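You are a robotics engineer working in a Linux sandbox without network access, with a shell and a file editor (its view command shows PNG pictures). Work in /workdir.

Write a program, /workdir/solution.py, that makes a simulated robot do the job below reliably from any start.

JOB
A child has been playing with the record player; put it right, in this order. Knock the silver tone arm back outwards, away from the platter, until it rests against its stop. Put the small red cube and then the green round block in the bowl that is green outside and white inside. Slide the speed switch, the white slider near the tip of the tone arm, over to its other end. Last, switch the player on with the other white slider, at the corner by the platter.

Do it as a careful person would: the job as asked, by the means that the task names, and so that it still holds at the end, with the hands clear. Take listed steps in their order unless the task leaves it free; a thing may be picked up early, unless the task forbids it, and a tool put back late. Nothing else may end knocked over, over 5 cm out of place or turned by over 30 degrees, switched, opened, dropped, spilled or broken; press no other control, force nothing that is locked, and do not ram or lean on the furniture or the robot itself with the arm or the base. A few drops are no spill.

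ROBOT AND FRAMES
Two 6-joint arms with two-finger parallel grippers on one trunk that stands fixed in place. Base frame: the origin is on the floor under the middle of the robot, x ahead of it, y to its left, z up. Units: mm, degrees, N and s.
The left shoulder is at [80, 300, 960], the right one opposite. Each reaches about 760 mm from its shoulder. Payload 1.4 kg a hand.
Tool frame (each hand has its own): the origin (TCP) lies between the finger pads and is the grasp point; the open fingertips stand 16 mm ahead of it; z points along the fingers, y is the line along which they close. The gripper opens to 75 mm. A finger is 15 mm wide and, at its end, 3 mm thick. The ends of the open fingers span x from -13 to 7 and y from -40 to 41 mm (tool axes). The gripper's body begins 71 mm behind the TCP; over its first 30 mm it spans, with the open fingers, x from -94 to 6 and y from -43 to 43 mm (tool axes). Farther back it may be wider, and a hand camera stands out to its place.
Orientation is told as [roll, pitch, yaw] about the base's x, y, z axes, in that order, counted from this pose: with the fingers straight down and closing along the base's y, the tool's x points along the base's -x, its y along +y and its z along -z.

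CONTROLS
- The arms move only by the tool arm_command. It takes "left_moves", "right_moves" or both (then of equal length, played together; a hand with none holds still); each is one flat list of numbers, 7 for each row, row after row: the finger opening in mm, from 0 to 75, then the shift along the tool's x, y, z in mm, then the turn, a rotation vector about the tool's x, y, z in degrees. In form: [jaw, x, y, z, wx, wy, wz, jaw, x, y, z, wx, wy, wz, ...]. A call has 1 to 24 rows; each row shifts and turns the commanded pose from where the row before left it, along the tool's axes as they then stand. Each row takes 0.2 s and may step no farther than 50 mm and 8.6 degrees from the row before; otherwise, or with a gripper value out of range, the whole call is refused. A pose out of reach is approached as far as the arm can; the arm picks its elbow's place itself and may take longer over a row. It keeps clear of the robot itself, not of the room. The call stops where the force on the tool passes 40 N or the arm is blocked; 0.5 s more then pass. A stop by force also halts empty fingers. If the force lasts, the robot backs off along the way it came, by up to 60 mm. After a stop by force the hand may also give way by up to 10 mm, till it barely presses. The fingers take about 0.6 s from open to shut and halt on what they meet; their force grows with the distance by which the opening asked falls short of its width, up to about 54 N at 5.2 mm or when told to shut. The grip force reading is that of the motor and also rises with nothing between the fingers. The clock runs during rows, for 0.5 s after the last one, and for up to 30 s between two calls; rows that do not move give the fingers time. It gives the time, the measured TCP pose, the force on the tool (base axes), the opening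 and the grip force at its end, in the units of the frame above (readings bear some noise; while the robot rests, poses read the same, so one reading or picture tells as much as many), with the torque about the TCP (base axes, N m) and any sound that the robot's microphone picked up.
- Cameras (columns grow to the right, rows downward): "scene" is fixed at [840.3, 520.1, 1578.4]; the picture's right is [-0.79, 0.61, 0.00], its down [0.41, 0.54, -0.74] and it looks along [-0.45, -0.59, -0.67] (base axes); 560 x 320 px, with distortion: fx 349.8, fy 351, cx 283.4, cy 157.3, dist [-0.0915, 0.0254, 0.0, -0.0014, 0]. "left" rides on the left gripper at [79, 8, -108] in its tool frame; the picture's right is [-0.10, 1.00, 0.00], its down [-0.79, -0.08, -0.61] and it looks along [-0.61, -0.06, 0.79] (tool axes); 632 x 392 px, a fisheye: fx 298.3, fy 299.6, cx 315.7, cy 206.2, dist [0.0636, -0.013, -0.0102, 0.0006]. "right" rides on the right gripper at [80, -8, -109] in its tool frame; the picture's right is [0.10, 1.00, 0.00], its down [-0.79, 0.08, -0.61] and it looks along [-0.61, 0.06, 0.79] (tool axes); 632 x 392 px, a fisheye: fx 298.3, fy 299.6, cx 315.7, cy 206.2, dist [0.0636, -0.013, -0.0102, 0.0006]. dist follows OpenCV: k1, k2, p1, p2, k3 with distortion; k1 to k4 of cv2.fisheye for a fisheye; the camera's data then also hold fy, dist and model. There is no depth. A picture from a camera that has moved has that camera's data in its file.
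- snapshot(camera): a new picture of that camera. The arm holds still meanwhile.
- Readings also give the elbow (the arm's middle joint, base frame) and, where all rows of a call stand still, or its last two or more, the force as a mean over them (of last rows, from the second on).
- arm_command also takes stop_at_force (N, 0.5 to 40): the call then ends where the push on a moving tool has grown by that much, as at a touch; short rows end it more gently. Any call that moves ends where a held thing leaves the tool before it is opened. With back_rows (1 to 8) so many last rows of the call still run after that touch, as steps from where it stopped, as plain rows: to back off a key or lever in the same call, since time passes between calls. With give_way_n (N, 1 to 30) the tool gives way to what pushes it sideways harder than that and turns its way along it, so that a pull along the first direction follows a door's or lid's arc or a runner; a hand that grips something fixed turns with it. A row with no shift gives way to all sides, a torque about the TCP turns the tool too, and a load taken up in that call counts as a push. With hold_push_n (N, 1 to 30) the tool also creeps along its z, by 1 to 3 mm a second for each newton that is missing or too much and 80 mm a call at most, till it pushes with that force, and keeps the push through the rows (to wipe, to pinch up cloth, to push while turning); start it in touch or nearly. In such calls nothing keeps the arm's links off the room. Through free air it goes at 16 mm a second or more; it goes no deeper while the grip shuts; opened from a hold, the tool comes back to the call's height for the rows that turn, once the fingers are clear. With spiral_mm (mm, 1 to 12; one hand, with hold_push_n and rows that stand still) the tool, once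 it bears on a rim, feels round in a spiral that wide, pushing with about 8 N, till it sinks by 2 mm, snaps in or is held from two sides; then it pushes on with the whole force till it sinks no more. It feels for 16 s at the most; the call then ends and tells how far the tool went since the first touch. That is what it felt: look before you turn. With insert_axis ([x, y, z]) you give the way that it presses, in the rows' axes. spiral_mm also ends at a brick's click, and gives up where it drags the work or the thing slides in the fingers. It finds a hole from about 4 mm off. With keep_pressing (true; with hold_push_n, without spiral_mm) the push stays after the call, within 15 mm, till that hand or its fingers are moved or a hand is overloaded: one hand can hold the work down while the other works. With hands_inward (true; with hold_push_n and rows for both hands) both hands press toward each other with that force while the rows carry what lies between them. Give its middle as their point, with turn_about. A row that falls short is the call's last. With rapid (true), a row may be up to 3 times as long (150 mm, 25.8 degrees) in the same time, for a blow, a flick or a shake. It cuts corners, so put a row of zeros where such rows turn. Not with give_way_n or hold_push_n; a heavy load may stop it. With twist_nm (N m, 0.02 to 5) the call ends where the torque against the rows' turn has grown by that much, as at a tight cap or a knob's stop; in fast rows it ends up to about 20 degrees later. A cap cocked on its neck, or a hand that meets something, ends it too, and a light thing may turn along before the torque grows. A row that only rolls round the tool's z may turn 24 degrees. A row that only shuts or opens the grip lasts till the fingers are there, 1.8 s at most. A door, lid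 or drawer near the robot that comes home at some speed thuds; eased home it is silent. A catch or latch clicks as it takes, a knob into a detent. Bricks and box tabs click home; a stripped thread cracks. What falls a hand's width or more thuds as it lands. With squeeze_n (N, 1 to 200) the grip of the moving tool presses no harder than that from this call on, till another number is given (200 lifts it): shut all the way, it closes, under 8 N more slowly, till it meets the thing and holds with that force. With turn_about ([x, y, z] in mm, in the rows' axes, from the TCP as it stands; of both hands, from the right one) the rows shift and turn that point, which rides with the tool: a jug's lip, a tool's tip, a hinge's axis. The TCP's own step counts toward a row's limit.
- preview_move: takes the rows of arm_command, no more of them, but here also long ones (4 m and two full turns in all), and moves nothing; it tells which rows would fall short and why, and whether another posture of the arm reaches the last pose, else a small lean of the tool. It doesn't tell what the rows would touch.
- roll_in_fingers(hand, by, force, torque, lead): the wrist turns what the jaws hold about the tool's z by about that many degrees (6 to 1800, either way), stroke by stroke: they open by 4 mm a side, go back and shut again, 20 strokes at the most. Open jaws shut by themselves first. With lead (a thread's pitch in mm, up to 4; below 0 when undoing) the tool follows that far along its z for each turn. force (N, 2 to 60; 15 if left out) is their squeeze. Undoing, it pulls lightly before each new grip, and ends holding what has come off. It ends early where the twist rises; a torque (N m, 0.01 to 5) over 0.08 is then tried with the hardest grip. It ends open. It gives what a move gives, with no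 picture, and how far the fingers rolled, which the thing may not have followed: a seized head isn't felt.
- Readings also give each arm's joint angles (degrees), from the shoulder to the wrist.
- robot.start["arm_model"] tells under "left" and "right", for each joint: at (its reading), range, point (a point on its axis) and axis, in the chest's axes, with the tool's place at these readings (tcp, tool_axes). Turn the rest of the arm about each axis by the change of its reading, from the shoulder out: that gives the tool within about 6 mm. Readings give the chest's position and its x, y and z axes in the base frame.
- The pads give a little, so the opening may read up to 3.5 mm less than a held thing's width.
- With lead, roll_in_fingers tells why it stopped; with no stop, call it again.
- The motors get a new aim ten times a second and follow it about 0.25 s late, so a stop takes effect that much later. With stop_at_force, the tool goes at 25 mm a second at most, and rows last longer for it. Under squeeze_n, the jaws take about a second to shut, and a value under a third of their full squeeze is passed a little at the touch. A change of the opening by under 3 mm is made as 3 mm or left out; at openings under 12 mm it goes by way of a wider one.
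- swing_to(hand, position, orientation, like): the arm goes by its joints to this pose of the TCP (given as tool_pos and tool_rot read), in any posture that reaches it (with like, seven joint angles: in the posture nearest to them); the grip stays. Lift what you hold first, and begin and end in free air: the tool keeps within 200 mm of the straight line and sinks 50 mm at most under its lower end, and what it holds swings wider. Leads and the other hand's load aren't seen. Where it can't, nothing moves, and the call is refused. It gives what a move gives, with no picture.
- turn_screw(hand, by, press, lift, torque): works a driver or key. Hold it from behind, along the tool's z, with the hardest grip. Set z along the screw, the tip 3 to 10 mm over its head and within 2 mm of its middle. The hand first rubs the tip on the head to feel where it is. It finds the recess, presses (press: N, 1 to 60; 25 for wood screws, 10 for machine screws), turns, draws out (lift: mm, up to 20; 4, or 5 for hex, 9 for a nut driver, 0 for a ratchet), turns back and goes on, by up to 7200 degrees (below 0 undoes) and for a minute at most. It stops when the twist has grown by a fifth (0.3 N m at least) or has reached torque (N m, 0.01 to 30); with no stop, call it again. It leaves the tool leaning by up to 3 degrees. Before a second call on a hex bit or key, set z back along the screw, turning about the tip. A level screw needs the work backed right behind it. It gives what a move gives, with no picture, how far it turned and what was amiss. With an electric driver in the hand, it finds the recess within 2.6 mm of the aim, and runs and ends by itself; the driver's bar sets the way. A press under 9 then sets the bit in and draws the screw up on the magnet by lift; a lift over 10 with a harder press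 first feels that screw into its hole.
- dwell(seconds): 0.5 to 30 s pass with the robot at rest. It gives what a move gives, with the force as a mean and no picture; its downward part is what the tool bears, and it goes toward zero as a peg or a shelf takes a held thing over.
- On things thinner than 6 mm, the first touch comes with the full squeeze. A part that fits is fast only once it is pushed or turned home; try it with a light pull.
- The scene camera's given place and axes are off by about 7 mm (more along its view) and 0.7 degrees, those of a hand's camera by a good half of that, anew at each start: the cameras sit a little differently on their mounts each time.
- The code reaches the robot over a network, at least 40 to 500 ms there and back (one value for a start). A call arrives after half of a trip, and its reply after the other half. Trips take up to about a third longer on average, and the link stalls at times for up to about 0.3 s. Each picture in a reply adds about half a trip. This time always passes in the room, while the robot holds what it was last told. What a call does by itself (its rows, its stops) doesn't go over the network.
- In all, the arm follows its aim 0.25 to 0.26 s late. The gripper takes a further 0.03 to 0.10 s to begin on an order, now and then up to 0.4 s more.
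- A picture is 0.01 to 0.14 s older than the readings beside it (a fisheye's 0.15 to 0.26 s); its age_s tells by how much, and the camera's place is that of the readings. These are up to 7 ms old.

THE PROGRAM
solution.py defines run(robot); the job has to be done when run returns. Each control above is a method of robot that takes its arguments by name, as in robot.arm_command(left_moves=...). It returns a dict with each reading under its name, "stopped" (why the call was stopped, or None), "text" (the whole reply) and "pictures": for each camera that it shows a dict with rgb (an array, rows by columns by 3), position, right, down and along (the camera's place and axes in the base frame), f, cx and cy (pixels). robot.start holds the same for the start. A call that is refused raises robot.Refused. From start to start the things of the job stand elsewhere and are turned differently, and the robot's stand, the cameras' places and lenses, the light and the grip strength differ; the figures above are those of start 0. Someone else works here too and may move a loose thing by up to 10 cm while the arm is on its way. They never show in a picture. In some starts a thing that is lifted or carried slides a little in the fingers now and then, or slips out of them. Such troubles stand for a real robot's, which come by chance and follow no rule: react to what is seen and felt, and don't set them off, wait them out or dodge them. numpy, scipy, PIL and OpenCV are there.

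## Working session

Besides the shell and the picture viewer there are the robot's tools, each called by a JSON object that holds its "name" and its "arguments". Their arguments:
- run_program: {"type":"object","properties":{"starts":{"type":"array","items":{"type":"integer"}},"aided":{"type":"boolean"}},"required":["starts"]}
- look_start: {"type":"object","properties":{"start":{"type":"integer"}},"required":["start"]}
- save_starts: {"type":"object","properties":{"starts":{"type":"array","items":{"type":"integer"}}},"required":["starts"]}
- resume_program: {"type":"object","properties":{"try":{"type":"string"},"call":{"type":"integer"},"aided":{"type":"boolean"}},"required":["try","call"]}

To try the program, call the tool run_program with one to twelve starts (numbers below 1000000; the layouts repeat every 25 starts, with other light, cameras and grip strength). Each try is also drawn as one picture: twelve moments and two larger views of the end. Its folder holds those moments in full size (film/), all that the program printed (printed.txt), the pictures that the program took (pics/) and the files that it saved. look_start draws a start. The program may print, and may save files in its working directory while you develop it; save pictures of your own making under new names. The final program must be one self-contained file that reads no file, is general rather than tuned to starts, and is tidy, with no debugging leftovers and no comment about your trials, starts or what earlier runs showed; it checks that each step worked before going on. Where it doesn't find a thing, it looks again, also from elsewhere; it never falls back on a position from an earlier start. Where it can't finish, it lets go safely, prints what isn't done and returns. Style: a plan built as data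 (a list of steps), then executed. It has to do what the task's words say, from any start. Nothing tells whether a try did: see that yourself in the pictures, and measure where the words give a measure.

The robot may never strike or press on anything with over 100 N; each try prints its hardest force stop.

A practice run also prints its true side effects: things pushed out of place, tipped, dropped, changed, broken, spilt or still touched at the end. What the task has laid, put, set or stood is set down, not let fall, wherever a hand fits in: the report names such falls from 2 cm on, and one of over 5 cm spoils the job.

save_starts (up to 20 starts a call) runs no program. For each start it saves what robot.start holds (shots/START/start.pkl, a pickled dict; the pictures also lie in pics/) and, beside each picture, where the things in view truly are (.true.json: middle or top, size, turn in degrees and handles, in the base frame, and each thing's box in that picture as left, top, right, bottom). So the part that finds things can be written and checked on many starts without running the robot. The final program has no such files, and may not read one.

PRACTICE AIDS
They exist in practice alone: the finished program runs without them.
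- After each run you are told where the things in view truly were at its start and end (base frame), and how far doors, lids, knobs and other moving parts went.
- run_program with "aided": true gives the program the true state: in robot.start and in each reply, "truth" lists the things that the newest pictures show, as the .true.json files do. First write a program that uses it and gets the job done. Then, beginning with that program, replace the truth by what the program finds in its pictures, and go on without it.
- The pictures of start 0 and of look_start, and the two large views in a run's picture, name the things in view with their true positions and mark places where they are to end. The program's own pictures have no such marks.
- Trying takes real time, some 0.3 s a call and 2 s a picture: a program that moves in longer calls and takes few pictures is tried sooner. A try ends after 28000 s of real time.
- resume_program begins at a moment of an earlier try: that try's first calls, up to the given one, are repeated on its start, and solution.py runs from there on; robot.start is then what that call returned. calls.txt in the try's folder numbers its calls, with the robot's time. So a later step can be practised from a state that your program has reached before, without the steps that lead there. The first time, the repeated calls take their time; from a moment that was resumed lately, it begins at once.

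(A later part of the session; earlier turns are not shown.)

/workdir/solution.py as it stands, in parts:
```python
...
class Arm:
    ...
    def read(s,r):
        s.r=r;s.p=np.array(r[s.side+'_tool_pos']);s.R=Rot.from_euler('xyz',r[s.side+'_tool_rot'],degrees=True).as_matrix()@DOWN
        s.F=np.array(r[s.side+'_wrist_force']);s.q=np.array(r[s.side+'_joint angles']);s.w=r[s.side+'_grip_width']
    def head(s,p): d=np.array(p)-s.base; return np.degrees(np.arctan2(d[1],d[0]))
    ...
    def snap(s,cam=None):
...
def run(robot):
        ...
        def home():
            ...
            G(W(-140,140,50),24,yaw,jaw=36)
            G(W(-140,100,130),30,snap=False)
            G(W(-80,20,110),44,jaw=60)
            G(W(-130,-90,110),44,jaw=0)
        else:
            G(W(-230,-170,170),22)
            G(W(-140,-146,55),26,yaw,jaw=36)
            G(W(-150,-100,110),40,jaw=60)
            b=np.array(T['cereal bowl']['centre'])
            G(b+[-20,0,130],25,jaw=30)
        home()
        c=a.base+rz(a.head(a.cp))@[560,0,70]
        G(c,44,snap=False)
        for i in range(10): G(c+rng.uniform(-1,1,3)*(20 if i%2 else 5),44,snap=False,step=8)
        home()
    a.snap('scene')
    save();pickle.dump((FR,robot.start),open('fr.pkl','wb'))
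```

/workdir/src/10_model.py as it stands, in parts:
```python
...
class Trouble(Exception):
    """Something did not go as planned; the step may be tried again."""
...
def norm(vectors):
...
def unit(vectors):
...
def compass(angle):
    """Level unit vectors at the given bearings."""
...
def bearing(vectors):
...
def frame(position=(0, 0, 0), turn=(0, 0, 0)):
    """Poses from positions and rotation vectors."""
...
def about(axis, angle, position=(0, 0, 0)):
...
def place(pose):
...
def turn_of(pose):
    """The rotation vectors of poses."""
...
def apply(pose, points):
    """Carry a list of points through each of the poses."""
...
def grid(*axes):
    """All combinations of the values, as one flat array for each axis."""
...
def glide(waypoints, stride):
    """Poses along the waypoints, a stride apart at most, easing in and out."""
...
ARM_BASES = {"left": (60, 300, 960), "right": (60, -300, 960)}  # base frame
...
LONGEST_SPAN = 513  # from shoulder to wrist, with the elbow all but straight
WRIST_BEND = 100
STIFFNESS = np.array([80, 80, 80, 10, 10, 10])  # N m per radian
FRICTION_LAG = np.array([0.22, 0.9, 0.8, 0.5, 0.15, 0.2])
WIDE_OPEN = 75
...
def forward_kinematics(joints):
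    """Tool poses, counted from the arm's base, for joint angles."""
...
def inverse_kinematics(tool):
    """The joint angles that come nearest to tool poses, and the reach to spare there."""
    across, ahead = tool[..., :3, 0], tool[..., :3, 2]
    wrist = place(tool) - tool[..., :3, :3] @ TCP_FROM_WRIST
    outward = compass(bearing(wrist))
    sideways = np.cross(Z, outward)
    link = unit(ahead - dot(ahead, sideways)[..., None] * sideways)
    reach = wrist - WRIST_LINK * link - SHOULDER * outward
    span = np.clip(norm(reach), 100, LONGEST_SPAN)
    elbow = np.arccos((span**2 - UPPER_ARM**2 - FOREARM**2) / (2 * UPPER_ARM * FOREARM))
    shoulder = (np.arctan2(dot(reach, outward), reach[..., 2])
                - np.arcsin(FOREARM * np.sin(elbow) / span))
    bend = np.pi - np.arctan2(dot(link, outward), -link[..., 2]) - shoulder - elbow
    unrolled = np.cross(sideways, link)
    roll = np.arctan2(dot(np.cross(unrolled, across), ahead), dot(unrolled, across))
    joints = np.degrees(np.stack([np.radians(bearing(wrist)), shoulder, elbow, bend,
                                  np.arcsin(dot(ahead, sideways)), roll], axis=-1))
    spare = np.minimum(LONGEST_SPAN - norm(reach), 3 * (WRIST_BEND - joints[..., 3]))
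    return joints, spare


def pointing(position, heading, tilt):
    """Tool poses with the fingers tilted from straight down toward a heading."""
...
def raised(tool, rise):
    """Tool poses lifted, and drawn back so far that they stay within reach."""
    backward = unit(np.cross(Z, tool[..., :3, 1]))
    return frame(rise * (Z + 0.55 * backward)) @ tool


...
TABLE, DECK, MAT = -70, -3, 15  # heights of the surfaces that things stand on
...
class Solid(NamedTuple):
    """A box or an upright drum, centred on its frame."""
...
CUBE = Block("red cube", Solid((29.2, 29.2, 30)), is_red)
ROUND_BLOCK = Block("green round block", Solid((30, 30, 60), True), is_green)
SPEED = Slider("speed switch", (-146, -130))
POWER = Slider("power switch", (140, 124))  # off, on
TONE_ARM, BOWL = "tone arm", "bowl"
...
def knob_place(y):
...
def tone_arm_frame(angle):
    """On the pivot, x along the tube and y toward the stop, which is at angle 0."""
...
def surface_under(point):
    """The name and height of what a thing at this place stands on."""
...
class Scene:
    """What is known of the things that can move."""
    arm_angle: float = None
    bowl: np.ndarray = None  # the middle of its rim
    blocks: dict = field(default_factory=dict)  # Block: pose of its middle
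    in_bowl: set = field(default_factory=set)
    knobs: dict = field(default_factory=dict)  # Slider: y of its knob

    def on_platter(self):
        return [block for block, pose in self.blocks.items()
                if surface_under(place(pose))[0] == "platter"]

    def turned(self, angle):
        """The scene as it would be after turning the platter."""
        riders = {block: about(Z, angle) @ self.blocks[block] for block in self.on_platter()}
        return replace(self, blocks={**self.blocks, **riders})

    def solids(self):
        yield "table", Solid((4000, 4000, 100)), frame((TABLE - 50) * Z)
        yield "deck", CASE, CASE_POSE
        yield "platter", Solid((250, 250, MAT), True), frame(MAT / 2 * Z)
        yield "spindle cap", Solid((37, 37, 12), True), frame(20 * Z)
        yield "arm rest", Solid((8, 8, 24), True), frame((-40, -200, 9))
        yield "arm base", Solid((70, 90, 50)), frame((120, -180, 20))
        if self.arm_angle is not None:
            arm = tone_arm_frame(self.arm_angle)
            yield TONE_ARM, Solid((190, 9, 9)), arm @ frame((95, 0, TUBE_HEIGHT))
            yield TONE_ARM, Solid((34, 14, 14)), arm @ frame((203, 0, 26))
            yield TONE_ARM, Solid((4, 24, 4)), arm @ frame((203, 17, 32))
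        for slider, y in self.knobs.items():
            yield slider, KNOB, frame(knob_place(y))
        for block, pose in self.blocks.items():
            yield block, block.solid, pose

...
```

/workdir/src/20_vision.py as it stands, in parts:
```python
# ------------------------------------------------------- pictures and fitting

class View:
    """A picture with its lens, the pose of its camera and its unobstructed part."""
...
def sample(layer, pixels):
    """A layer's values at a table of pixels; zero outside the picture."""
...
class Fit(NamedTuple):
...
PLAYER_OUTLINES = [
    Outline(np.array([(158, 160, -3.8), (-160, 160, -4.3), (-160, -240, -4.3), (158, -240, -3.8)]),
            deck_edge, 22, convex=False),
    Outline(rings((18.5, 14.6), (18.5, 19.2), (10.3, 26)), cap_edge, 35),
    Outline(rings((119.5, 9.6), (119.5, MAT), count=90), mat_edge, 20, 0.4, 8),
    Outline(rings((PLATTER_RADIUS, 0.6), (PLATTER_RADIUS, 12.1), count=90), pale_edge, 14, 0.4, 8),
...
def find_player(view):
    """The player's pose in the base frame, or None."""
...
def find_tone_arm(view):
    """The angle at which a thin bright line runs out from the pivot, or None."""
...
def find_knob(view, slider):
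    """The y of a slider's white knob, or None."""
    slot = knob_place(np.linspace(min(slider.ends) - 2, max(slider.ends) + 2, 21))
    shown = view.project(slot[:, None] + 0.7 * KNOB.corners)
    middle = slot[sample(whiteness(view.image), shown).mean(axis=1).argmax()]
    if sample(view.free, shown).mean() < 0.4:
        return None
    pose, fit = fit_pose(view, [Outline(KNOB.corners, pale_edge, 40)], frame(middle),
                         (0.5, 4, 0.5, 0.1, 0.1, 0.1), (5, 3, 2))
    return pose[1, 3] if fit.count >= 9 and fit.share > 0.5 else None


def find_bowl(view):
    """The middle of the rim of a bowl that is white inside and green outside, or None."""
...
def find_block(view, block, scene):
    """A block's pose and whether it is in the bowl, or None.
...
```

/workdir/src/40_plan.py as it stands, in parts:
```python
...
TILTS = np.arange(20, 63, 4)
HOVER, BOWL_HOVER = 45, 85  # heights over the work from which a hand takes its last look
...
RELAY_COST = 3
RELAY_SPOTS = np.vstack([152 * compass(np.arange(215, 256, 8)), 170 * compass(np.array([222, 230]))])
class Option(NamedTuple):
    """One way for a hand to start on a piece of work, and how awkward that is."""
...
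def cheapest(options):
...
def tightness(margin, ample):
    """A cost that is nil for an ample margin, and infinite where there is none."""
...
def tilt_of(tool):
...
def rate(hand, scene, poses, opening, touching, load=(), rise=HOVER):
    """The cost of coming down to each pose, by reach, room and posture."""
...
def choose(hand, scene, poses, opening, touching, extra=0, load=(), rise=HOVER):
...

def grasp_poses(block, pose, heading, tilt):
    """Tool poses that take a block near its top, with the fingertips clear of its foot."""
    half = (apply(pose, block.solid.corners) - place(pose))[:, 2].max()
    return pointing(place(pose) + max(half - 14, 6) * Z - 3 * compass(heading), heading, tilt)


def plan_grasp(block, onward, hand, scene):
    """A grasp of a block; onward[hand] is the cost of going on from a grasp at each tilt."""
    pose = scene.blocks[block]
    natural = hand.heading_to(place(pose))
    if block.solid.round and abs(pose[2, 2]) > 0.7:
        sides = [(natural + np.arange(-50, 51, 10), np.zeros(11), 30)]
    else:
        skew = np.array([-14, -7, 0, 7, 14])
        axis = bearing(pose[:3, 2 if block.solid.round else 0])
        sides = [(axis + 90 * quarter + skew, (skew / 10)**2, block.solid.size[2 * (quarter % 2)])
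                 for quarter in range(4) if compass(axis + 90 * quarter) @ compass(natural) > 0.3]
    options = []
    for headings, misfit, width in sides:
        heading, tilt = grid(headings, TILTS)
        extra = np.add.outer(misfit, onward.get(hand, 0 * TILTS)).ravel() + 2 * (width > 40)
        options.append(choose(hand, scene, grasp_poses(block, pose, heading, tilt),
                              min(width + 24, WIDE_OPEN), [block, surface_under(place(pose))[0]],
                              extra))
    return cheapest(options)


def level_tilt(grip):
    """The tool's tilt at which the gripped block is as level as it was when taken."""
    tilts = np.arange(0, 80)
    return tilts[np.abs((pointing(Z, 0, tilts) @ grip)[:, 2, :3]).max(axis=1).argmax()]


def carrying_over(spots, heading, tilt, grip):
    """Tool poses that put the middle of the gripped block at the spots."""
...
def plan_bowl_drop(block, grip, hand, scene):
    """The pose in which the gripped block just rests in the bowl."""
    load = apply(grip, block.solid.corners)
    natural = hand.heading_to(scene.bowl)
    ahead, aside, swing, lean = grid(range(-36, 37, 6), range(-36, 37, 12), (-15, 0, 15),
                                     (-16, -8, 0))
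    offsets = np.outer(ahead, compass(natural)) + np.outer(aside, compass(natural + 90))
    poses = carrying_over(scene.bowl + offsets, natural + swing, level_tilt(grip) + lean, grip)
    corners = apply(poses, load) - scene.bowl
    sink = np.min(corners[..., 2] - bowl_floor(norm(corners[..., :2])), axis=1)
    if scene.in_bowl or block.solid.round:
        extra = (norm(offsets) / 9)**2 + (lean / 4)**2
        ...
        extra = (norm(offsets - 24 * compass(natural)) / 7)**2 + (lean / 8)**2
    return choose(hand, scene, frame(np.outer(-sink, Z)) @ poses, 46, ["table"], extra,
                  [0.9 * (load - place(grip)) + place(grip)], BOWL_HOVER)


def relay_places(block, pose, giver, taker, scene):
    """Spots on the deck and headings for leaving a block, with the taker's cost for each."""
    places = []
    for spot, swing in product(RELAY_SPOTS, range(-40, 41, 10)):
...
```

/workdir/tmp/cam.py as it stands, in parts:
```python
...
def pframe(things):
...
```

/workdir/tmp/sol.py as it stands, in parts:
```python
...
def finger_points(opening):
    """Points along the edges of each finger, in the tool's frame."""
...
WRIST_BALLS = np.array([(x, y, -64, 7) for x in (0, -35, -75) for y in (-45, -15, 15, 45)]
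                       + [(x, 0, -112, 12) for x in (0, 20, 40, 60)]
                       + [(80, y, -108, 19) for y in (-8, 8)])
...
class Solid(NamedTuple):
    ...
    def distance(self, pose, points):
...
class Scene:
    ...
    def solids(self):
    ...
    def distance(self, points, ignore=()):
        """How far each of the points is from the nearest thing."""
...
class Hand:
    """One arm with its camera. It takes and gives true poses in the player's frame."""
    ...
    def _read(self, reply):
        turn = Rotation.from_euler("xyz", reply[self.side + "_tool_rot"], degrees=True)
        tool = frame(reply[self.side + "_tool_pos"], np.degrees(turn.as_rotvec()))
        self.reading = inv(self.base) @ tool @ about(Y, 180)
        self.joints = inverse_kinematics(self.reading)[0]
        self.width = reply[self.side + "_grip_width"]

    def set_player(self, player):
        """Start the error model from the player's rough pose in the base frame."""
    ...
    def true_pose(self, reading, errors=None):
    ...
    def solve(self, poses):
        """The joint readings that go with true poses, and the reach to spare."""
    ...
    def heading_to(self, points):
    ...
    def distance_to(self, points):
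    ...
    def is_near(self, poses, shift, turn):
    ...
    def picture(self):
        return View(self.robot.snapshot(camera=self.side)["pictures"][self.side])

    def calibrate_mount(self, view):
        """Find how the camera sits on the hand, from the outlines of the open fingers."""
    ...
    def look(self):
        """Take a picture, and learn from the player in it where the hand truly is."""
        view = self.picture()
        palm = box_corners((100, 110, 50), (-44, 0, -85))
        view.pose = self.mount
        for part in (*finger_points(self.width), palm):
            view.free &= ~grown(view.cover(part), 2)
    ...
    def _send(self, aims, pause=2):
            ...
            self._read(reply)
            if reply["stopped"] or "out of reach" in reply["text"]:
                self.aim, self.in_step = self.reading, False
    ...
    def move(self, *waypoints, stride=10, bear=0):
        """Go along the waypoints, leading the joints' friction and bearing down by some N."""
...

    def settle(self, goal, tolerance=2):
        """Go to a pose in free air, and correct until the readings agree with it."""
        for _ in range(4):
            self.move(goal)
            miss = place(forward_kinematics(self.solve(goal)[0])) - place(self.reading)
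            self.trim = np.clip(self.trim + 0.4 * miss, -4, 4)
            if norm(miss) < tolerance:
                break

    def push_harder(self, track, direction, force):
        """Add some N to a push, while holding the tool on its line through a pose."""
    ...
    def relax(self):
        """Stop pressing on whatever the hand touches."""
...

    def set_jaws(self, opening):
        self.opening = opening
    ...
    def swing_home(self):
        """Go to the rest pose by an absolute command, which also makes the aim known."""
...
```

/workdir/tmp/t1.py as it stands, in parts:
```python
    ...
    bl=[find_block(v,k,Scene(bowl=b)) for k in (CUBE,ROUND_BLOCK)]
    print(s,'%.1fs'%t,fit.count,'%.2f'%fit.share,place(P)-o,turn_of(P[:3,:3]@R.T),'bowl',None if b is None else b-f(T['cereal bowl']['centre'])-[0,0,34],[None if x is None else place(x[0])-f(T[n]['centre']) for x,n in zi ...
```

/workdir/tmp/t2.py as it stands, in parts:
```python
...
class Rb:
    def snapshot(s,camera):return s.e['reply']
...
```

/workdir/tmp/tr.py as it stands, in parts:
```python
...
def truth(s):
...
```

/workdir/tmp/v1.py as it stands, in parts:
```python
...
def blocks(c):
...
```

```bash
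cd /workdir && python3 - <<'E'
p='src/40_plan.py';s=open(p).read()
i=s.index("def relay_places")
s=s[:i]+'''def plan_deck_drop(block, grip, taker, hand, scene):
    """The pose in which the gripped block stands on the deck, where the taker can grasp it."""
    load, level = apply(grip, block.solid.corners), level_tilt(grip)
    spots, headings = range(len(RELAY_SPOTS)), range(-180, 180, 10)
    spot, heading, lean = grid(spots, headings, (-4, 0, 4, 8))
    poses = carrying_over(RELAY_SPOTS[spot], heading, level + lean, grip)
    poses[:, 2, 3] += DECK - apply(poses, load)[..., 2].min(axis=1)
    there, facing, tilt = grid(spots, headings, TILTS)
    grasps = pointing(RELAY_SPOTS[there] + poses[1, 2, 3] * Z - 3 * compass(facing), facing, tilt)
    taking = rate(taker, scene, grasps, 54, ["deck"]).reshape(len(spots), 4, 9, -1).min(axis=(1, 3))
    if block.solid.round and abs((poses[1] @ grip)[2, 2]) > 0.7:
        taking[:] = taking.min(axis=1, keepdims=True)
    extra = taking[spot, heading // 10 % 9] + (lean / 2.5)**2
    return choose(hand, scene, poses, hand.width + 24, ["deck"], extra, [load])


def onward_costs(hands, scene):
    """For each hand and tilt of a grasp, roughly the cost of getting the block to the bowl."""
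    def reaching(hand, spots, rise):
        poses = pointing(spots[:, None], hand.heading_to(spots)[:, None], TILTS)
        return tightness(hand.solve(raised(poses, rise))[1] - 4, 16)

    costs = {}
    for hand, other in zip(hands, hands[::-1]):
        direct = reaching(hand, scene.bowl[None], BOWL_HOVER)[0] + (np.maximum(TILTS - 44, 0) / 6)**2
        giving, taking = (reaching(each, RELAY_SPOTS + 30 * Z, HOVER) for each in (hand, other))
        relayed = np.min(giving + taking[:, TILTS <= 52].min(axis=1, keepdims=True), axis=0)
        costs[hand] = direct if other is hand else np.minimum(direct, relayed + RELAY_COST)
    return costs


'''
s=s.replace('@ poses, 46, ["table"], extra,\n                  [0.9','@ poses, hand.width + 18, ["table"],\n                  extra, [0.9')
open(p,'w').write(s)
p='src/10_model.py';s=open(p).read()
s=s.replace("""    spare = np.minimum(LONGEST_SPAN - norm(reach), 3 * (WRIST_BEND - joints[..., 3]))
    return joints, spare
""","""    slack = np.min(JOINT_LIMITS - np.abs(joints), axis=-1)
    return (np.clip(joints, -JOINT_LIMITS, JOINT_LIMITS),
            np.minimum(LONGEST_SPAN - norm(reach), 3 * slack))
""").replace("WRIST_BEND = 100\n","JOINT_LIMITS = np.array([145, 115, 160, 100, 85, 115])\n")
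s=s.replace("""    knobs: dict = field(default_factory=dict)  # Slider: y of its knob

""","""    lost: dict = field(default_factory=dict)  # Block: where it left the fingers
    knobs: dict = field(default_factory=dict)  # Slider: y of its knob

    def whereabouts(self, thing):
        \"\"\"The best place to look for a thing.\"\"\"
        if thing in self.blocks:
            return place(self.blocks[thing])
        if thing == BOWL:
            return np.array([-100, -340, 0]) if self.bowl is None else self.bowl
        if thing == TONE_ARM:
            return place(tone_arm_frame(15) @ frame(140 * X))
        if isinstance(thing, Slider):
            return knob_place(np.mean(thing.ends))
        return self.lost.get(thing, np.zeros(3))

""")
open(p,'w').write(s)
p='src/30_hand.py';s=open(p).read()
s=s.replace("""        view = self.picture()
        palm""","""        view = self.picture()
        if not self.located:
            self.calibrate_mount(view)
        palm""")
s=s.replace('''    def settle(self, goal, tolerance=2):
        """Go to a pose in free air, and correct until the readings agree with it."""
        for _ in range(4):
            self.move(goal)
            miss = place(forward_kinematics(self.solve(goal)[0])) - place(self.reading)
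            self.trim = np.clip(self.trim + 0.4 * miss, -4, 4)
            if norm(miss) < tolerance:
                break
''','''    def settle(self, *waypoints):
        """Go along the waypoints, and correct until the readings agree with the last one."""
        for _ in range(4):
            self.move(*waypoints)
            waypoints = waypoints[-1:]
            miss = place(forward_kinematics(self.solve(waypoints[0])[0])) - place(self.reading)
            self.trim = np.clip(self.trim + 0.3 * miss, -4, 4)
            if norm(miss) < 2.2:
                break
''')
open(p,'w').write(s)
p='src/20_vision.py';s=open(p).read()
s=s.replace("    if sample(view.free, shown).mean() < 0.4:\n","    if sample(view.free, shown).mean() < 0.4 or norm(middle - place(view.pose)) > 330:\n")
open(p,'w').write(s)
E
cat > src/50_job.py <<'E'
# -------------------------------------------------------------------- the job

PLATTER_TURNS = sorted(range(-180, 180, 10), key=abs)
LONGEST_STROKE = 70
PUSH_STEP = 3  # N


class Job:
    """The hands, what they know of the scene, and the things that they can do."""

    def __init__(self, robot):
        self.robot = robot
        self.hands = [Hand(robot, side) for side in ARM_BASES]
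        self.scene = Scene()
        self.player = None  # its pose in the base frame, as the scene camera has it
        self.fresh = set()  # the things seen since a hand last touched anything
        self.knob_goals = {POWER: POWER.ends[1]}
        self.tone_arm_force = 0

    # Looking

    def scene_view(self):
        return View(self.robot.snapshot(camera="scene")["pictures"]["scene"])

    def get_bearings(self):
        """Find the player, and where each hand that can reach it truly is."""
        view = View(self.robot.start["pictures"]["scene"])
        self.player = rough = find_player(view)
        if rough is None:
            for hand in self.hands:
                hand.swing_home()
            view = self.scene_view()
            self.player = rough = find_player(view)
        for hand in self.hands:
            rough = find_player(hand.picture()) if rough is None else rough
        if rough is None:
            raise Trouble("the record player is not in sight")
        if self.player is not None:
            view.pose = inv(self.player) @ view.pose
            self.observe(view)
        work = np.array([self.scene.whereabouts(thing) for thing in (SPEED, POWER, BOWL)])
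        for hand in self.hands:
            hand.set_player(rough)
        self.hands = [hand for hand in self.hands if hand.distance_to(work).min() < 700]
        for hand in self.hands:
            hand.swing_home()
        for hand in self.hands:
            self.look(hand)
            for swing in (0, -30, 30):
                if not hand.located:
                    self.overlook(hand, np.zeros(3), swing)
            if not hand.located:
                raise Trouble(f"the {hand.side} camera does not make out the player")

    def observe(self, view):
        """Bring the scene up to date with a view, and return the things seen in it."""
        scene, seen = self.scene, set()
        if (bowl := find_bowl(view)) is not None:
            for block in scene.in_bowl:
                scene.blocks[block] = frame(bowl - scene.bowl) @ scene.blocks[block]
            scene.bowl = bowl
            seen.add(BOWL)
        for block in {CUBE, ROUND_BLOCK} - {hand.held for hand in self.hands}:
            if (found := find_block(view, block, scene)) is not None:
                scene.blocks[block], inside = found
                scene.in_bowl = scene.in_bowl | {block} if inside else scene.in_bowl - {block}
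                seen.add(block)
        if (angle := find_tone_arm(view)) is not None:
            scene.arm_angle = angle
            seen.add(TONE_ARM)
        for slider in (SPEED, POWER):
            if (y := find_knob(view, slider)) is not None:
                scene.knobs[slider] = y
                self.knob_goals.setdefault(slider, max(slider.ends, key=lambda end: abs(end - y)))
                seen.add(slider)
        return seen

    def look(self, hand):
        seen = self.observe(hand.look())
        self.fresh |= seen
        return seen

    def overlook(self, hand, spot, swing):
        """Look at a spot from as steeply above as the arm can reach."""
        heading = hand.heading_to(spot) + swing
        back = (215 - spot[2]) * np.tan(np.radians(TILTS + 13))
        cameras = (*spot[:2], 215) - np.outer(back, compass(heading))
        poses = pointing(cameras, heading, TILTS) @ frame(-place(hand.mount))
        self.travel(hand, poses[np.minimum(hand.solve(poses)[1], 5).argmax()], WIDE_OPEN)
        self.look(hand)

    def find(self, thing):
        """Make sure that a thing has just been seen, looking from one place after another."""
        for swing, rank in product((0, -30, 30), range(2)):
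            spot = self.scene.whereabouts(thing)
            hands = [hand for hand in self.hands if hand.held] or sorted(
                self.hands, key=lambda hand: hand.distance_to(spot) + 150 * hand.parked)
            if thing not in self.fresh and rank < len(hands):
                self.overlook(hands[rank], spot, swing)
            if thing in self.fresh:
                return
            if rank == 0 and self.player is not None:
                view = self.scene_view()
                view.pose = inv(self.player) @ view.pose
                self.observe(view)
        raise Trouble(f"the {getattr(thing, 'name', thing)} is not in sight")

    # Moving about

    def travel(self, hand, goal, opening):
        """Take a hand to a pose by the lowest way that clears everything."""
        for other in self.hands:
            if other is not hand and hand.parked:
                self.park(other)
        if not hand.held:
            hand.opening = opening
        start, routes = hand.pose, []
        for rise in range(0, 161, 20):
            level = min(start[2, 3], goal[2, 3]) + rise
            route = [raised(end, max(level - end[2, 3], 0)) for end in (start, goal)] + [goal]
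            poses = hand.true_pose(forward_kinematics(hand.solve(glide([start, *route], 8))[0]))
            room = np.min([self.scene.room(poses, width, load=hand.load)
                           for width in (hand.width, hand.opening)], axis=0)
            routes.append((min(room.min(), room[0] - 3, room[-1] - 3, 18), route))
        hand.move(*max(routes, key=lambda entry: entry[0])[1], stride=18 if hand.held else 28)

    def park(self, hand):
        if not hand.parked:
            self.travel(hand, hand.true_pose(hand.home), WIDE_OPEN)
            hand.parked = True

    def best_way(self, planner, hands, turns):
        """The cheapest option of any hand, and the turn of the platter that it needs first."""
        best, best_turn = Option(), 0
        for turn in turns:
            toll = 3 + abs(turn) / 60 if turn else 0
            if toll < best.cost:
                option = cheapest(planner(hand, self.scene.turned(turn)) for hand in hands)
                if option.cost + toll < best.cost:
                    best, best_turn = option._replace(cost=option.cost + toll), turn
        return best, best_turn

    def line_up(self, planner, subject=None, hands=None, turns=(0,)):
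        """Hover over a piece of work and look, until the plan for it holds from there."""
        looker = None
        for _ in range(14):
            option, turn = self.best_way(planner, hands or self.hands, turns)
            if option.hand is None:
                raise Trouble("no hand can get there")
            hover = raised(option.pose, option.rise)
            if turn:
                self.turn_platter(turn / np.ceil(abs(turn) / LONGEST_STROKE))
                looker = None
            elif looker is option.hand and looker.is_near(hover, 16, 11):
                self.fresh.clear()
                return option
            else:
                looker = option.hand
                self.travel(looker, hover, option.opening)
                if subject not in self.look(looker) | {None}:
                    before = self.scene.whereabouts(subject)
                    self.fresh.discard(subject)
                    self.find(subject)
                    stayed = norm(self.scene.whereabouts(subject) - before) < 6
                    looker, subject = None, None if stayed else subject
        raise Trouble("the hand could not be lined up with its work")

    # Working

    def turn_platter(self, turn):
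        """Drag the platter round with a fingertip, to bring a block within reach."""
        for turn in (turn, turn / 2, turn / 4):
            planner = partial(plan_platter_stroke, turn)
            if self.best_way(planner, self.hands, (0,))[0].hand:
                break
        option = self.line_up(planner)
        hand = option.hand
        hand.settle(raised(option.pose, 30), raised(option.pose, 5))
        hand.move(option.pose, bear=3)
        hand.move(*option.path, stride=7, bear=3)
        hand.relax()
        hand.move(raised(hand.pose, HOVER))
        self.scene = self.scene.turned(turn)
        self.look(hand)
        for block in self.scene.on_platter():
            self.find(block)

    def shove(self, option, direction, strongest, arrived):
        """Push along the option's path, then harder and harder until arrived(view) says so."""
        hand = option.hand
        hand.settle(raised(option.pose, 30), option.pose)
        unloaded = hand.errors
        hand.move(*option.path, stride=5)
        for _ in range(strongest // PUSH_STEP):
            done = arrived(hand.look())
            hand.push_harder(option.path[-1], direction, PUSH_STEP)
            if done:
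                break
        hand.relax()
        hand.errors = unloaded
        clear = frame(-5 * direction) @ hand.pose
        hand.move(clear, raised(clear, HOVER))

    def rest_tone_arm(self, _):
        option = self.line_up(plan_tone_arm_push, turns=PLATTER_TURNS[::3])
        self.tone_arm_force = min(self.tone_arm_force + 12, 30)
        self.shove(option, -Y, self.tone_arm_force,
                   lambda view: option.hand.pose[1, 3] < option.path[-1][1, 3] + 9)

    def tone_arm_rests(self, _):
        return self.scene.arm_angle < 1.6

    def slide(self, slider):
        end = self.knob_goals[slider]
        way = np.sign(end - np.mean(slider.ends))

        def arrived(view):
            y = find_knob(view, slider)
            return y is not None and (end - y) * way < 1

        self.shove(self.line_up(partial(plan_slide, slider, end)), way * Y, 30, arrived)

    def is_slid(self, slider):
        end = self.knob_goals[slider]
        return (end - self.scene.knobs[slider]) * np.sign(end - np.mean(slider.ends)) < 1.3

    def pick_up(self, block):
        """Grasp and lift a block with the hand that is best placed for it."""
        planner = partial(plan_grasp, block, onward_costs(self.hands, self.scene))
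        option = self.line_up(planner, block, turns=PLATTER_TURNS)
        hand, pose = option.hand, self.scene.blocks[block]
        hand.opening = option.opening
        hand.settle(raised(option.pose, 35), option.pose)
        hand.set_jaws(0)
        if min(abs(hand.width + 1 - size) for size in block.solid.size) > 5:
            hand.set_jaws(option.opening)
            hand.move(raised(hand.pose, HOVER))
            raise Trouble(f"the fingers did not get a good hold of the {block.name}")
        skew = (bearing(hand.pose[:3, 1]) - bearing(pose[:3, 1]) + 45) % 90 - 45
        hand.grip = inv(hand.pose) @ about(Z, skew, place(pose)) @ frame(-place(pose)) @ pose
        hand.grip[1, 3] = 0  # the closing fingers have squared and centred it
        hand.held = block
        del self.scene.blocks[block]
        hand.move(raised(hand.pose, 30))
        return hand

    def set_down(self, option):
        """Lower the held block until it is borne, let go and draw back."""
        hand = option.hand
        hand.settle(raised(option.pose, 0.7 * option.rise), frame(7 * Z) @ option.pose)
        for depth in (4, 7, 10, 13, 16):
            goal = frame(-depth * Z) @ option.pose
            hand.move(goal, stride=4)
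            if hand.pose[2, 3] - goal[2, 3] > 3:
                break
        hand.relax()
        if hand.pose[2, 3] - option.pose[2, 3] > 18:
            hand.move(raised(option.pose, option.rise))
            raise Trouble(f"something is in the way of the {hand.held.name}")
        self.scene.blocks[hand.held], hand.held = hand.pose @ hand.grip, None
        hand.set_jaws(min(option.opening, WIDE_OPEN))
        hand.move(raised(hand.pose, option.rise))

    def put_in_bowl(self, block):
        """Take a block to the bowl, by way of the deck if it takes both hands to reach."""
        if self.scene.bowl is None:
            self.find(BOWL)
        for _ in self.hands:
            hand = next((hand for hand in self.hands if hand.held), None) or self.pick_up(block)
            planner = partial(plan_bowl_drop, block, hand.grip)
            if np.isfinite(planner(hand, self.scene).cost):
                self.set_down(self.line_up(planner, BOWL, [hand]))
                return
            taker = min(self.hands, key=lambda each: each.distance_to(self.scene.bowl))
            self.set_down(self.line_up(partial(plan_deck_drop, block, hand.grip, taker),
                                       hands=[hand]))

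    def is_in_bowl(self, block):
        return block in self.scene.in_bowl

    # Getting out of trouble

    def recover(self):
        """Note what has left the fingers, and take a stopped arm up and home."""
        self.fresh.clear()
        for hand in self.hands:
            if not hand.in_step and hand.located:
                below = place(hand.pose) * (1, 1, 0)
                hand.move(raised(hand.pose, max(130 - hand.pose[2, 3], 10)))
                hand.swing_home()
                if hand.held and hand.width < 15:
                    self.scene.lost[hand.held], hand.held = below, None

    def withdraw(self):
        """Set down whatever is still held, and take the hands out of the way."""
        for hand in self.hands:
            if hand.held:
                self.set_down(self.line_up(partial(plan_deck_drop, hand.held, hand.grip, hand),
                                           hands=[hand]))
            if hand.located:
                self.park(hand)

    def persist(self, action, tries):
        """Repeat an action until it returns without trouble and without False."""
        for _ in range(tries):
            try:
                self.recover()
                if action() is not False:
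                    return True
            except (Trouble, self.robot.Refused) as trouble:
                print(f"Trouble: {trouble}.")
                self.fresh.clear()
        return False

    def advance(self, step):
        """Look whether a step holds; if it does not, work on it and return False."""
        if not any(hand.held == step.thing for hand in self.hands):
            self.find(step.thing)
            if step.holds(self, step.thing):
                return True
        step.work(self, step.thing)
        return False


class Step(NamedTuple):
    text: str
    thing: object
    work: Callable
    holds: Callable
    tries: int


PLAN = [
    Step("knock the tone arm back to its stop", TONE_ARM, Job.rest_tone_arm, Job.tone_arm_rests, 5),
    Step("put the red cube in the bowl", CUBE, Job.put_in_bowl, Job.is_in_bowl, 9),
    Step("put the green round block in the bowl", ROUND_BLOCK, Job.put_in_bowl, Job.is_in_bowl, 9),
    Step("slide the speed switch to its other end", SPEED, Job.slide, Job.is_slid, 5),
    Step("switch the player on", POWER, Job.slide, Job.is_slid, 5),
]


def execute(job, plan):
    """Do the steps in order, going back to any that has come undone. Returns those left."""
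    for index, step in enumerate(plan):
        undone = [earlier for earlier in plan[:index] if not earlier.holds(job, earlier.thing)]
        for count, current in enumerate(undone + [step]):
            if not job.persist(partial(job.advance, current), current.tries):
                return undone[count:] + plan[index:]
            print(f"Done: {current.text}.")
    return []


def run(robot):
    job = Job(robot)
    left = execute(job, PLAN) if job.persist(job.get_bearings, 2) else PLAN
    job.persist(job.withdraw, 3)
    for step in left:
        print(f"Not done: {step.text}.")
E
sed -i '/"""Note what has left the fingers/{n;d}' src/50_job.py
cat > src/90_debug.py <<'E'


# ---- development wrapper
import pickle, time, traceback
_LOG, _TXT = [], []
_run = run
def _f(x): return str(np.round(np.asarray(x, float), 1).tolist()).replace(' ', '')
def _p(T): return _f(place(T)) + 'h%.0f t%.0f' % (bearing(np.cross(T[:3, 1], Z)), tilt_of(T))
def _say(*a): _TXT.append('%d|%.0f ' % (_Rb.n, _Rb.clock) + ' '.join(map(str, a)))
class _Rb:
    n = 0; clock = 0; pics = 0
    def __init__(s, r): s.r = r; s.start = r.start; s.Refused = r.Refused
    def __getattr__(s, k):
        def call(**kw):
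            r = getattr(s.r, k)(**kw); _Rb.n += 1; _Rb.clock = r.get('clock', _Rb.clock)
            if k == 'snapshot': _Rb.snap = r; _Rb.pics += 1
            else: _Rb.last = r
            if r['stopped'] or 'out of reach' in r['text']: _say('STOP', r['text'][:400])
            return r
        return call
def _wrap(cls, name, after=None, before=None):
    f = getattr(cls, name)
    def g(s, *a, **k):
        b = before(s, *a, **k) if before else None
        r = f(s, *a, **k)
        if after: after(s, r, b, *a, **k)
        return r
    setattr(cls, name, g)
_fe = fit_edges
def fit_edges(v, o, *a, **k):
    r = _fe(v, o, *a, **k)
    if o is PLAYER_OUTLINES and r.count >= getattr(v, 'fit', r).count: v.fit = r
    return r
def _F(h): return 'F' + _f(_Rb.last[h.side + '_wrist_force']) + ' w%.1f' % h.width
def _looked(h, v, b):
    ft = getattr(v, 'fit', Fit(0, 0, 0, 0))
    _say(' look#%d' % len(_LOG), h.side[0], _p(h.pose), 'd', _f(place(h.pose) - place(b[0])), '%.1f' % norm(turn_of(inv(b[0]) @ h.pose)), ft.count, '%.2f' % ft.share)
    _LOG.append(dict(n=_Rb.n, side=h.side, pic=_Rb.snap['pictures'][h.side], truth=_Rb.snap.get('truth'), free=np.packbits(v.free), pose=v.pose, reading=h.reading, width=h.width, mount=h.mount, before=b, tool=h.pose, held=h.held and h.held.name, grip=h.grip))
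    v.entry = _LOG[-1]
_wrap(Hand, 'look', _looked, lambda h: (h.pose, h.errors, h.doubt))
_wrap(Hand, 'move', lambda h, r, b, *w, **k: _say('  move', h.side[0], _p(w[-1]), 'miss', _f(place(h.pose) - place(w[-1])), _F(h)))
_wrap(Hand, 'push_harder', lambda h, r, b, t, d, f: _say('  push', 'miss', _f(place(h.pose) - place(t)), _f(turn_of(h.pose @ inv(t))), _F(h)))
_wrap(Hand, 'relax', lambda h, r, b: _say('  relax', _p(h.pose), _F(h)))
_wrap(Hand, 'set_jaws', lambda h, r, b, o: _say('  jaws %.0f' % o, _p(h.pose), _F(h)))
def _obs(j, seen, b, v):
    s = j.scene; o = []
    for t in seen:
        if t == BOWL: o.append('bowl' + _f(s.bowl))
        elif t == TONE_ARM: o.append('arm%.1f' % s.arm_angle)
        elif t in s.knobs: o.append(t.name[:5] + '%.1f' % s.knobs[t])
        else: o.append(t.name[:3] + _f(place(s.blocks[t])) + 'y%.0f up%.2f' % (bearing(s.blocks[t][:3, 1]) % 90, s.blocks[t][2, 2]) + ' IN' * (t in s.in_bowl))
    _say('   sees' if v.fisheye else '   SCENE sees', *sorted(o))
    if hasattr(v, 'entry'): v.entry['scene'] = (s.arm_angle, s.bowl, {k.name: p for k, p in s.blocks.items()}, [k.name for k in s.in_bowl], {k.name: y for k, y in s.knobs.items()})
_wrap(Job, 'observe', _obs)
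_wrap(Job, 'best_way', lambda j, r, b, p, *a: _say('plan', getattr(p, 'func', p).__name__, 'cost %.1f' % r[0].cost, 'turn', r[1], r[0].hand and (r[0].hand.side[0] + _p(r[0].pose)), '%.1fs' % (time.process_time() - b)), lambda *a: time.process_time())
_fk = find_knob
def find_knob(v, s):
    y = _fk(v, s)
    if v.pose[2, 3] < 100 and y is not None: _say('   knob', s.name, '%.1f' % y)
    return y
def print(*a, _print=print):
    _say('>>>', *a)
    if not str(a[0]).startswith('Done'): _print(_Rb.n, *a)
def run(robot):
    try: _run(_Rb(robot))
    except Exception: print(traceback.format_exc()[-1500:])
    print('pics', _Rb.pics, 'cpu %.0f' % time.process_time())
    open('log.txt', 'w').write('\n'.join(_TXT) + '\n'); pickle.dump(_LOG, open('log.pkl', 'wb'))
E
cat > build.sh <<'E'
cd /workdir; cat src/[1-5]0_*.py > tmp/sol.py; cp tmp/sol.py solution.py; [ "$1" = final ] || cat src/90_debug.py >> solution.py
E
sh build.sh
cat > tmp/fake.py <<'E'
import sys;sys.path.insert(0,'.')
import solution as S,pickle,tr,time
from solution import *
from builtins import print
from cam import pframe
class Fake:
    class Refused(Exception):pass
    def __init__(s,st):
        s.start=st;s.T={k:frame(st[k+'_tool_pos'],np.degrees(Rotation.from_euler('xyz',st[k+'_tool_rot'],degrees=True).as_rotvec()))@about(Y,180) for k in ARM_BASES};s.w={k:75 for k in ARM_BASES};s.t=0
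        s.q={k:inverse_kinematics(frame(-np.array(ARM_BASES[k]))@s.T[k])[0] for k in s.T}
    def follow(s,k):
        q=inverse_kinematics(frame(-np.array(ARM_BASES[k]))@s.T[k])[0];s.q[k]=np.clip(s.q[k],q-FRICTION_LAG,q+FRICTION_LAG)
    def rep(s):
        r=dict(stopped=None,text='',clock=s.t)
        for k in s.T:
            T=frame(ARM_BASES[k])@forward_kinematics(s.q[k]);r[k+'_tool_pos']=place(T);r[k+'_tool_rot']=Rotation.from_matrix((T@about(Y,180))[:3,:3]).as_euler('xyz',degrees=True);r[k+'_grip_width']=s.w[k];r[k+'_wrist_force']=[0,0,0]
        return r
    def arm_command(s,**kw):
        (k,m),=[(k,m) for k,m in kw.items() if k.endswith('moves')];k=k[:-6];m=np.reshape(m,(-1,7))
        for r in m:
            assert norm(r[1:4])<50 and norm(r[4:])<8.6;s.T[k]=s.T[k]@frame(r[1:4],r[4:]);s.t+=.2;s.follow(k)
        s.w[k]=29 if r[0]==0 and (not m.any() or s.w[k]==29) else r[0];s.t+=.5
        return s.rep()
    def swing_to(s,hand,position,orientation):
        s.T[hand]=frame(position,np.degrees(Rotation.from_euler('xyz',orientation,degrees=True).as_rotvec()))@about(Y,180);s.follow(hand);return s.rep()
for s in map(int,sys.argv[1:]):
    st=pickle.load(open(f'shots/{s%20}/start.pkl','rb'));T=tr.truth(s%20);o,R=pframe(T.values());f=lambda p:R.T@(np.array(p)-o)
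    P=frame(o,turn_of(R));rng=np.random.default_rng(s)
    a,b,yaw=f(T['cube block']['centre']),f(T['round block']['centre']),T['cube block']['yaw']
    if s>=20:
        while 1:
            a,b=[compass(rng.uniform(0,360))*rng.uniform(38,102)+z*Z for z in(30,45)];yaw=rng.uniform(0,90)
            if norm(a-b)>60:break
    def gb(j):
        for h in j.hands:h.set_player(P);h.located=True;h.swing_home()
        j.scene=Scene(22,f(T['cereal bowl']['centre'])+[0,0,34],{CUBE:about(Z,yaw,a),ROUND_BLOCK:frame(b)},knobs={SPEED:-146,POWER:140});j.knob_goals[SPEED]=-130
        j.hands=[h for h in j.hands if h.distance_to(np.zeros(3))<900]
    def look(j,h):
        al={CUBE,ROUND_BLOCK,BOWL,TONE_ARM,SPEED,POWER};j.fresh|=al;S._Rb.pics+=1
        j.scene.in_bowl={k for k,p in j.scene.blocks.items() if norm(place(p)-j.scene.bowl)<70};return al
    def shove(j,opt,d,*a):
        opt.hand.move(opt.pose,*opt.path,raised(opt.path[-1],45))
        if opt.opening==0:j.scene.arm_angle=0
        else:k=SPEED if d[1]>0 else POWER;j.scene.knobs[k]=j.knob_goals[k]
    Job.get_bearings=gb;Job.look=look;Job.shove=shove;S._TXT.clear();S._Rb.n=S._Rb.pics=0;t=time.time()
    S._run(S._Rb(Fake(st)));L=[x.split(' ',2)[2][5:].rsplit(' ',1)[0].replace('cost ','').replace(' turn 0','') for x in S._TXT if ' plan ' in x]
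    print('==',s,'calls',S._Rb.n,'looks',S._Rb.pics,'clock %.0f cpu %.0f'%(S._Rb.clock,time.time()-t));import re
    print(' | '.join(re.sub(r'\.\d(?=[,\]])','',x) for i,x in enumerate(L) if i+1==len(L) or x[:6]!=L[i+1][:6] or x[:5]=='slide' and i%2==len(L)%2-1+2*(len(L)%2==0)))
E
python3 tmp/fake.py 0 5 18 12
```

```text
7 Trouble: no hand can get there.
8 Trouble: no hand can get there.
9 Trouble: no hand can get there.
10 Trouble: no hand can get there.
11 Trouble: no hand can get there.
12 Trouble: no hand can get there.
13 Trouble: no hand can get there.
14 Trouble: no hand can get there.
15 Trouble: no hand can get there.
16 Not done: put the red cube in the bowl.
16 Not done: put the green round block in the bowl.
16 Not done: slide the speed switch to its other end.
16 Not done: switch the player on.
== 0 calls 16 looks 11 clock 32 cpu 15
tone_arm_push 4.4 r[-88,-166,37]h10 t36 | grasp inf None
== 5 calls 48 looks 13 clock 130 cpu 21
tone_arm_push 4.4 l[-56,-156,37]h-20 t36 | grasp 0.4 l[35,-2,36]h17 t32 | bowl_drop 11.8 l[-101,-370,-41]h-50 t32 | grasp 0.0 l[-8,89,61]h-1 t32 | bowl_drop 9.2 l[-119,-348,-16]h-50 t32 | slide 2.2 l[-142,-144,17]h0 t24 | slide 1.5 l[-144,138,16]h0 t28
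== 18 calls 108 looks 25 clock 277 cpu 20
tone_arm_push 6.2 r[-92,-166,35]h10 t52 | grasp 10.1 turn -110 l[-61,-13,36]h-16 t52 | platter_stroke 3.9 l[-110,-20,31]h-15 t44 | grasp 9.4 turn -60 l[-62,-8,36]h-21 t52 | platter_stroke 3.9 l[-110,-20,31]h-15 t44 | grasp 3.9 l[-62,-8,36]h-21 t52 | deck_drop 8.7 l[-127,-88,18]h20 t52 | grasp 2.9 r[-127,-88,2]h27 t48 | bowl_drop 8.3 r[-84,-365,-36]h9 t48 | grasp 11.0 turn 120 l[-25,39,61]h-8 t60 | platter_stroke 3.9 l[-83,74,31]h-6 t44 | grasp 10.0 turn 60 l[-25,39,61]h-8 t60 | platter_stroke 3.9 l[-83,74,31]h-6 t44 | grasp 4.5 l[-25,39,61]h-8 t60 | deck_drop 3.5 l[-129,-112,43]h-20 t60 | grasp 1.0 r[-128,-115,27]h32 t48 | bowl_drop 5.6 r[-120,-371,-17]h9 t48 | slide 3.3 l[-148,-143,15]h-4 t44 | slide 1.5 l[-144,138,16]h0 t28
== 12 calls 84 looks 19 clock 217 cpu 22
tone_arm_push 5.0 r[-90,-166,36]h10 t44 | grasp 3.6 l[-68,-77,36]h-9 t44 | deck_drop 6.2 l[-112,-130,18]h10 t44 | grasp 0.4 r[-112,-130,1]h10 t40 | bowl_drop 8.0 r[-85,-351,-37]h7 t40 | grasp 9.2 turn 70 l[1,66,61]h-10 t48 | platter_stroke 3.0 l[-56,92,32]h-9 t32 | grasp 3.5 l[1,66,61]h-10 t48 | deck_drop 2.2 l[-128,-112,43]h-30 t48 | grasp 0.2 r[-129,-115,27]h30 t40 | bowl_drop 5.2 r[-121,-356,-17]h7 t40 | slide 2.9 l[-146,-143,16]h-4 t36 | slide 1.5 l[-144,138,16]h0 t28
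```

```bash
cd /workdir && python3 - <<'E'
p='src/10_model.py';s=open(p).read()
s=s.replace('''    """Tool poses lifted, and drawn back so far that they stay within reach."""
    backward = unit(np.cross(Z, tool[..., :3, 1]))
    return frame(rise * (Z + 0.55 * backward)) @ tool
''','''    """Tool poses lifted and, above the deck, drawn back so that they stay within reach."""
    backward = unit(np.cross(Z, tool[..., :3, 1]))
    above = np.clip(tool[..., 2, 3:] + rise - 10, 0, rise)
    return frame(rise * Z + 0.55 * above * backward) @ tool
''')
s=s.replace('''        yield "spindle cap", Solid((37, 37, 12), True), frame(20 * Z)
''','''        yield "spindle cap", Solid((37, 37, 10), True), frame(MAT * Z)
        yield "spindle cap", Solid((24, 24, 22), True), frame(MAT * Z)
''')
open(p,'w').write(s)
p='src/40_plan.py';s=open(p).read()
s=s.replace('''    return choose(hand, scene, frame(np.outer(-sink, Z)) @ poses, hand.width + 18, ["table"],
                  extra, [0.9 * (load - place(grip)) + place(grip)], BOWL_HOVER)''','''    off_the_floor = load + 12 * poses[-1, 2, :3]
    return choose(hand, scene, frame(np.outer(-sink, Z)) @ poses, hand.width + 18, ["table"],
                  extra, [off_the_floor], BOWL_HOVER)''')
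open(p,'w').write(s)
E
sh build.sh; python3 tmp/fake.py 0
```

```text
7 Trouble: no hand can get there.
8 Trouble: no hand can get there.
9 Trouble: no hand can get there.
10 Trouble: no hand can get there.
11 Trouble: no hand can get there.
12 Trouble: no hand can get there.
13 Trouble: no hand can get there.
14 Trouble: no hand can get there.
15 Trouble: no hand can get there.
16 Not done: put the red cube in the bowl.
16 Not done: put the green round block in the bowl.
16 Not done: slide the speed switch to its other end.
16 Not done: switch the player on.
== 0 calls 16 looks 11 clock 32 cpu 17
tone_arm_push 4.4 r[-88,-166,37]h10 t36 | grasp inf None
```

```bash
cd /workdir && cat > tmp/t3.py <<'E'
from sol import *
import tr;print(tr.truth(0)['cube block']['yaw'])
np.set_printoptions(precision=1,suppress=True,linewidth=200)
sc=Scene(0,None,{CUBE:about(Z,tr.truth(0)['cube block']['yaw'],(-23,35,30)),ROUND_BLOCK:frame((-9,97,45))})
for h in tr.truth(0)['cube block']['yaw']+np.arange(0,360,90):
    P=grasp_poses(CUBE,sc.blocks[CUBE],np.array([h]),np.array([52]))
    print(h,place(P),[(getattr(n,'name',n),round(s.distance(p,apply(P,np.vstack(finger_points(53)))).min()),round((s.distance(p,apply(P,WRIST_BALLS[:,:3]))-WRIST_BALLS[:,3]).min())) for n,s,p in sc.solids() if n not in('table',TONE_ARM,'arm rest','arm base')])
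E
python3 tmp/t3.py
```

```text
116.0
116.0 [[-21.7  32.3  36. ]] [('deck', 23, 23), ('platter', 5, 5), ('spindle cap', 23, 48), ('spindle cap', 24, 43), ('red cube', 12, 42), ('green round block', 22, 65)]
206.0 [[-20.3  36.3  36. ]] [('deck', 23, 23), ('platter', 5, 8), ('spindle cap', 0, 56), ('spindle cap', 1, 54), ('red cube', 12, 42), ('green round block', -11, -7)]
296.0 [[-24.3  37.7  36. ]] [('deck', 23, 23), ('platter', 5, 40), ('spindle cap', 19, 88), ('spindle cap', 23, 90), ('red cube', 12, 42), ('green round block', -5, -7)]
386.0 [[-25.7  33.7  36. ]] [('deck', 23, 23), ('platter', 5, 14), ('spindle cap', 0, 62), ('spindle cap', 1, 61), ('red cube', 12, 42), ('green round block', 18, 56)]
```

```bash
cd /workdir && python3 - <<'E'
p='src/40_plan.py';s=open(p).read()
i=s.index("def grasp_poses");j=s.index("def level_tilt")
s=s[:i]+'''def plan_grasp(block, onward, hand, scene):
    """A grasp near a block's top; onward[hand] is the cost of going on from it at each tilt."""
    pose = scene.blocks[block]
    half = (apply(pose, block.solid.corners) - place(pose))[:, 2].max()
    natural = hand.heading_to(place(pose))
    if block.solid.round and abs(pose[2, 2]) > 0.7:
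        sides = [(natural + np.arange(-50, 51, 10), np.zeros(11), block.solid.size[0])]
    else:
        skew = np.array([-14, -7, 0, 7, 14])
        axis = bearing(pose[:3, 1]) + 90
        sides = [(axis + 90 * quarter + skew, (skew / 10)**2, block.solid.size[2 * (quarter % 2)])
                 for quarter in range(4) if compass(axis + 90 * quarter) @ compass(natural) > 0.3]
    options = []
    for (headings, misfit, width), (lift, play) in product(sides, ((0, 24), (6, 15))):
        heading, tilt = grid(headings, TILTS)
        middle = place(pose) + max(half - 14, 6 + lift) * Z - 3 * compass(heading)
        extra = np.add.outer(misfit, onward[hand]).ravel() + 2 * (width > 40) + lift / 3
        options.append(choose(hand, scene, pointing(middle, heading, tilt),
                              min(width + play, WIDE_OPEN),
                              [block, surface_under(place(pose))[0]], extra))
    return cheapest(options)


'''+s[j:]
open(p,'w').write(s)
E
sh build.sh; python3 tmp/fake.py 0
```

```text
== 0 calls 93 looks 21 clock 233 cpu 35
tone_arm_push 4.4 r[-88,-166,37]h10 t36 | grasp 14.6 turn -40 l[1,42,42]h-7 t56 | platter_stroke 3.2 l[-110,8,32]h-17 t36 | grasp 9.4 l[1,42,42]h-7 t56 | deck_drop 4.9 l[-111,-128,24]h-30 t56 | grasp 1.1 r[-111,-132,2]h53 t32 | bowl_drop 3.3 r[-98,-368,-37]h6 t32 | grasp 8.3 turn 160 r[-82,-57,61]h35 t48 | platter_stroke 3.2 l[-81,74,32]h-10 t36 | grasp 3.5 l[-33,93,61]h-8 t48 | deck_drop 2.0 l[-128,-112,43]h-30 t48 | grasp 0.0 r[-128,-115,27]h32 t32 | bowl_drop 4.2 r[-140,-372,-16]h6 t32 | slide 2.4 r[-144,-144,16]h4 t28 | slide 1.5 l[-144,138,16]h0 t28
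```

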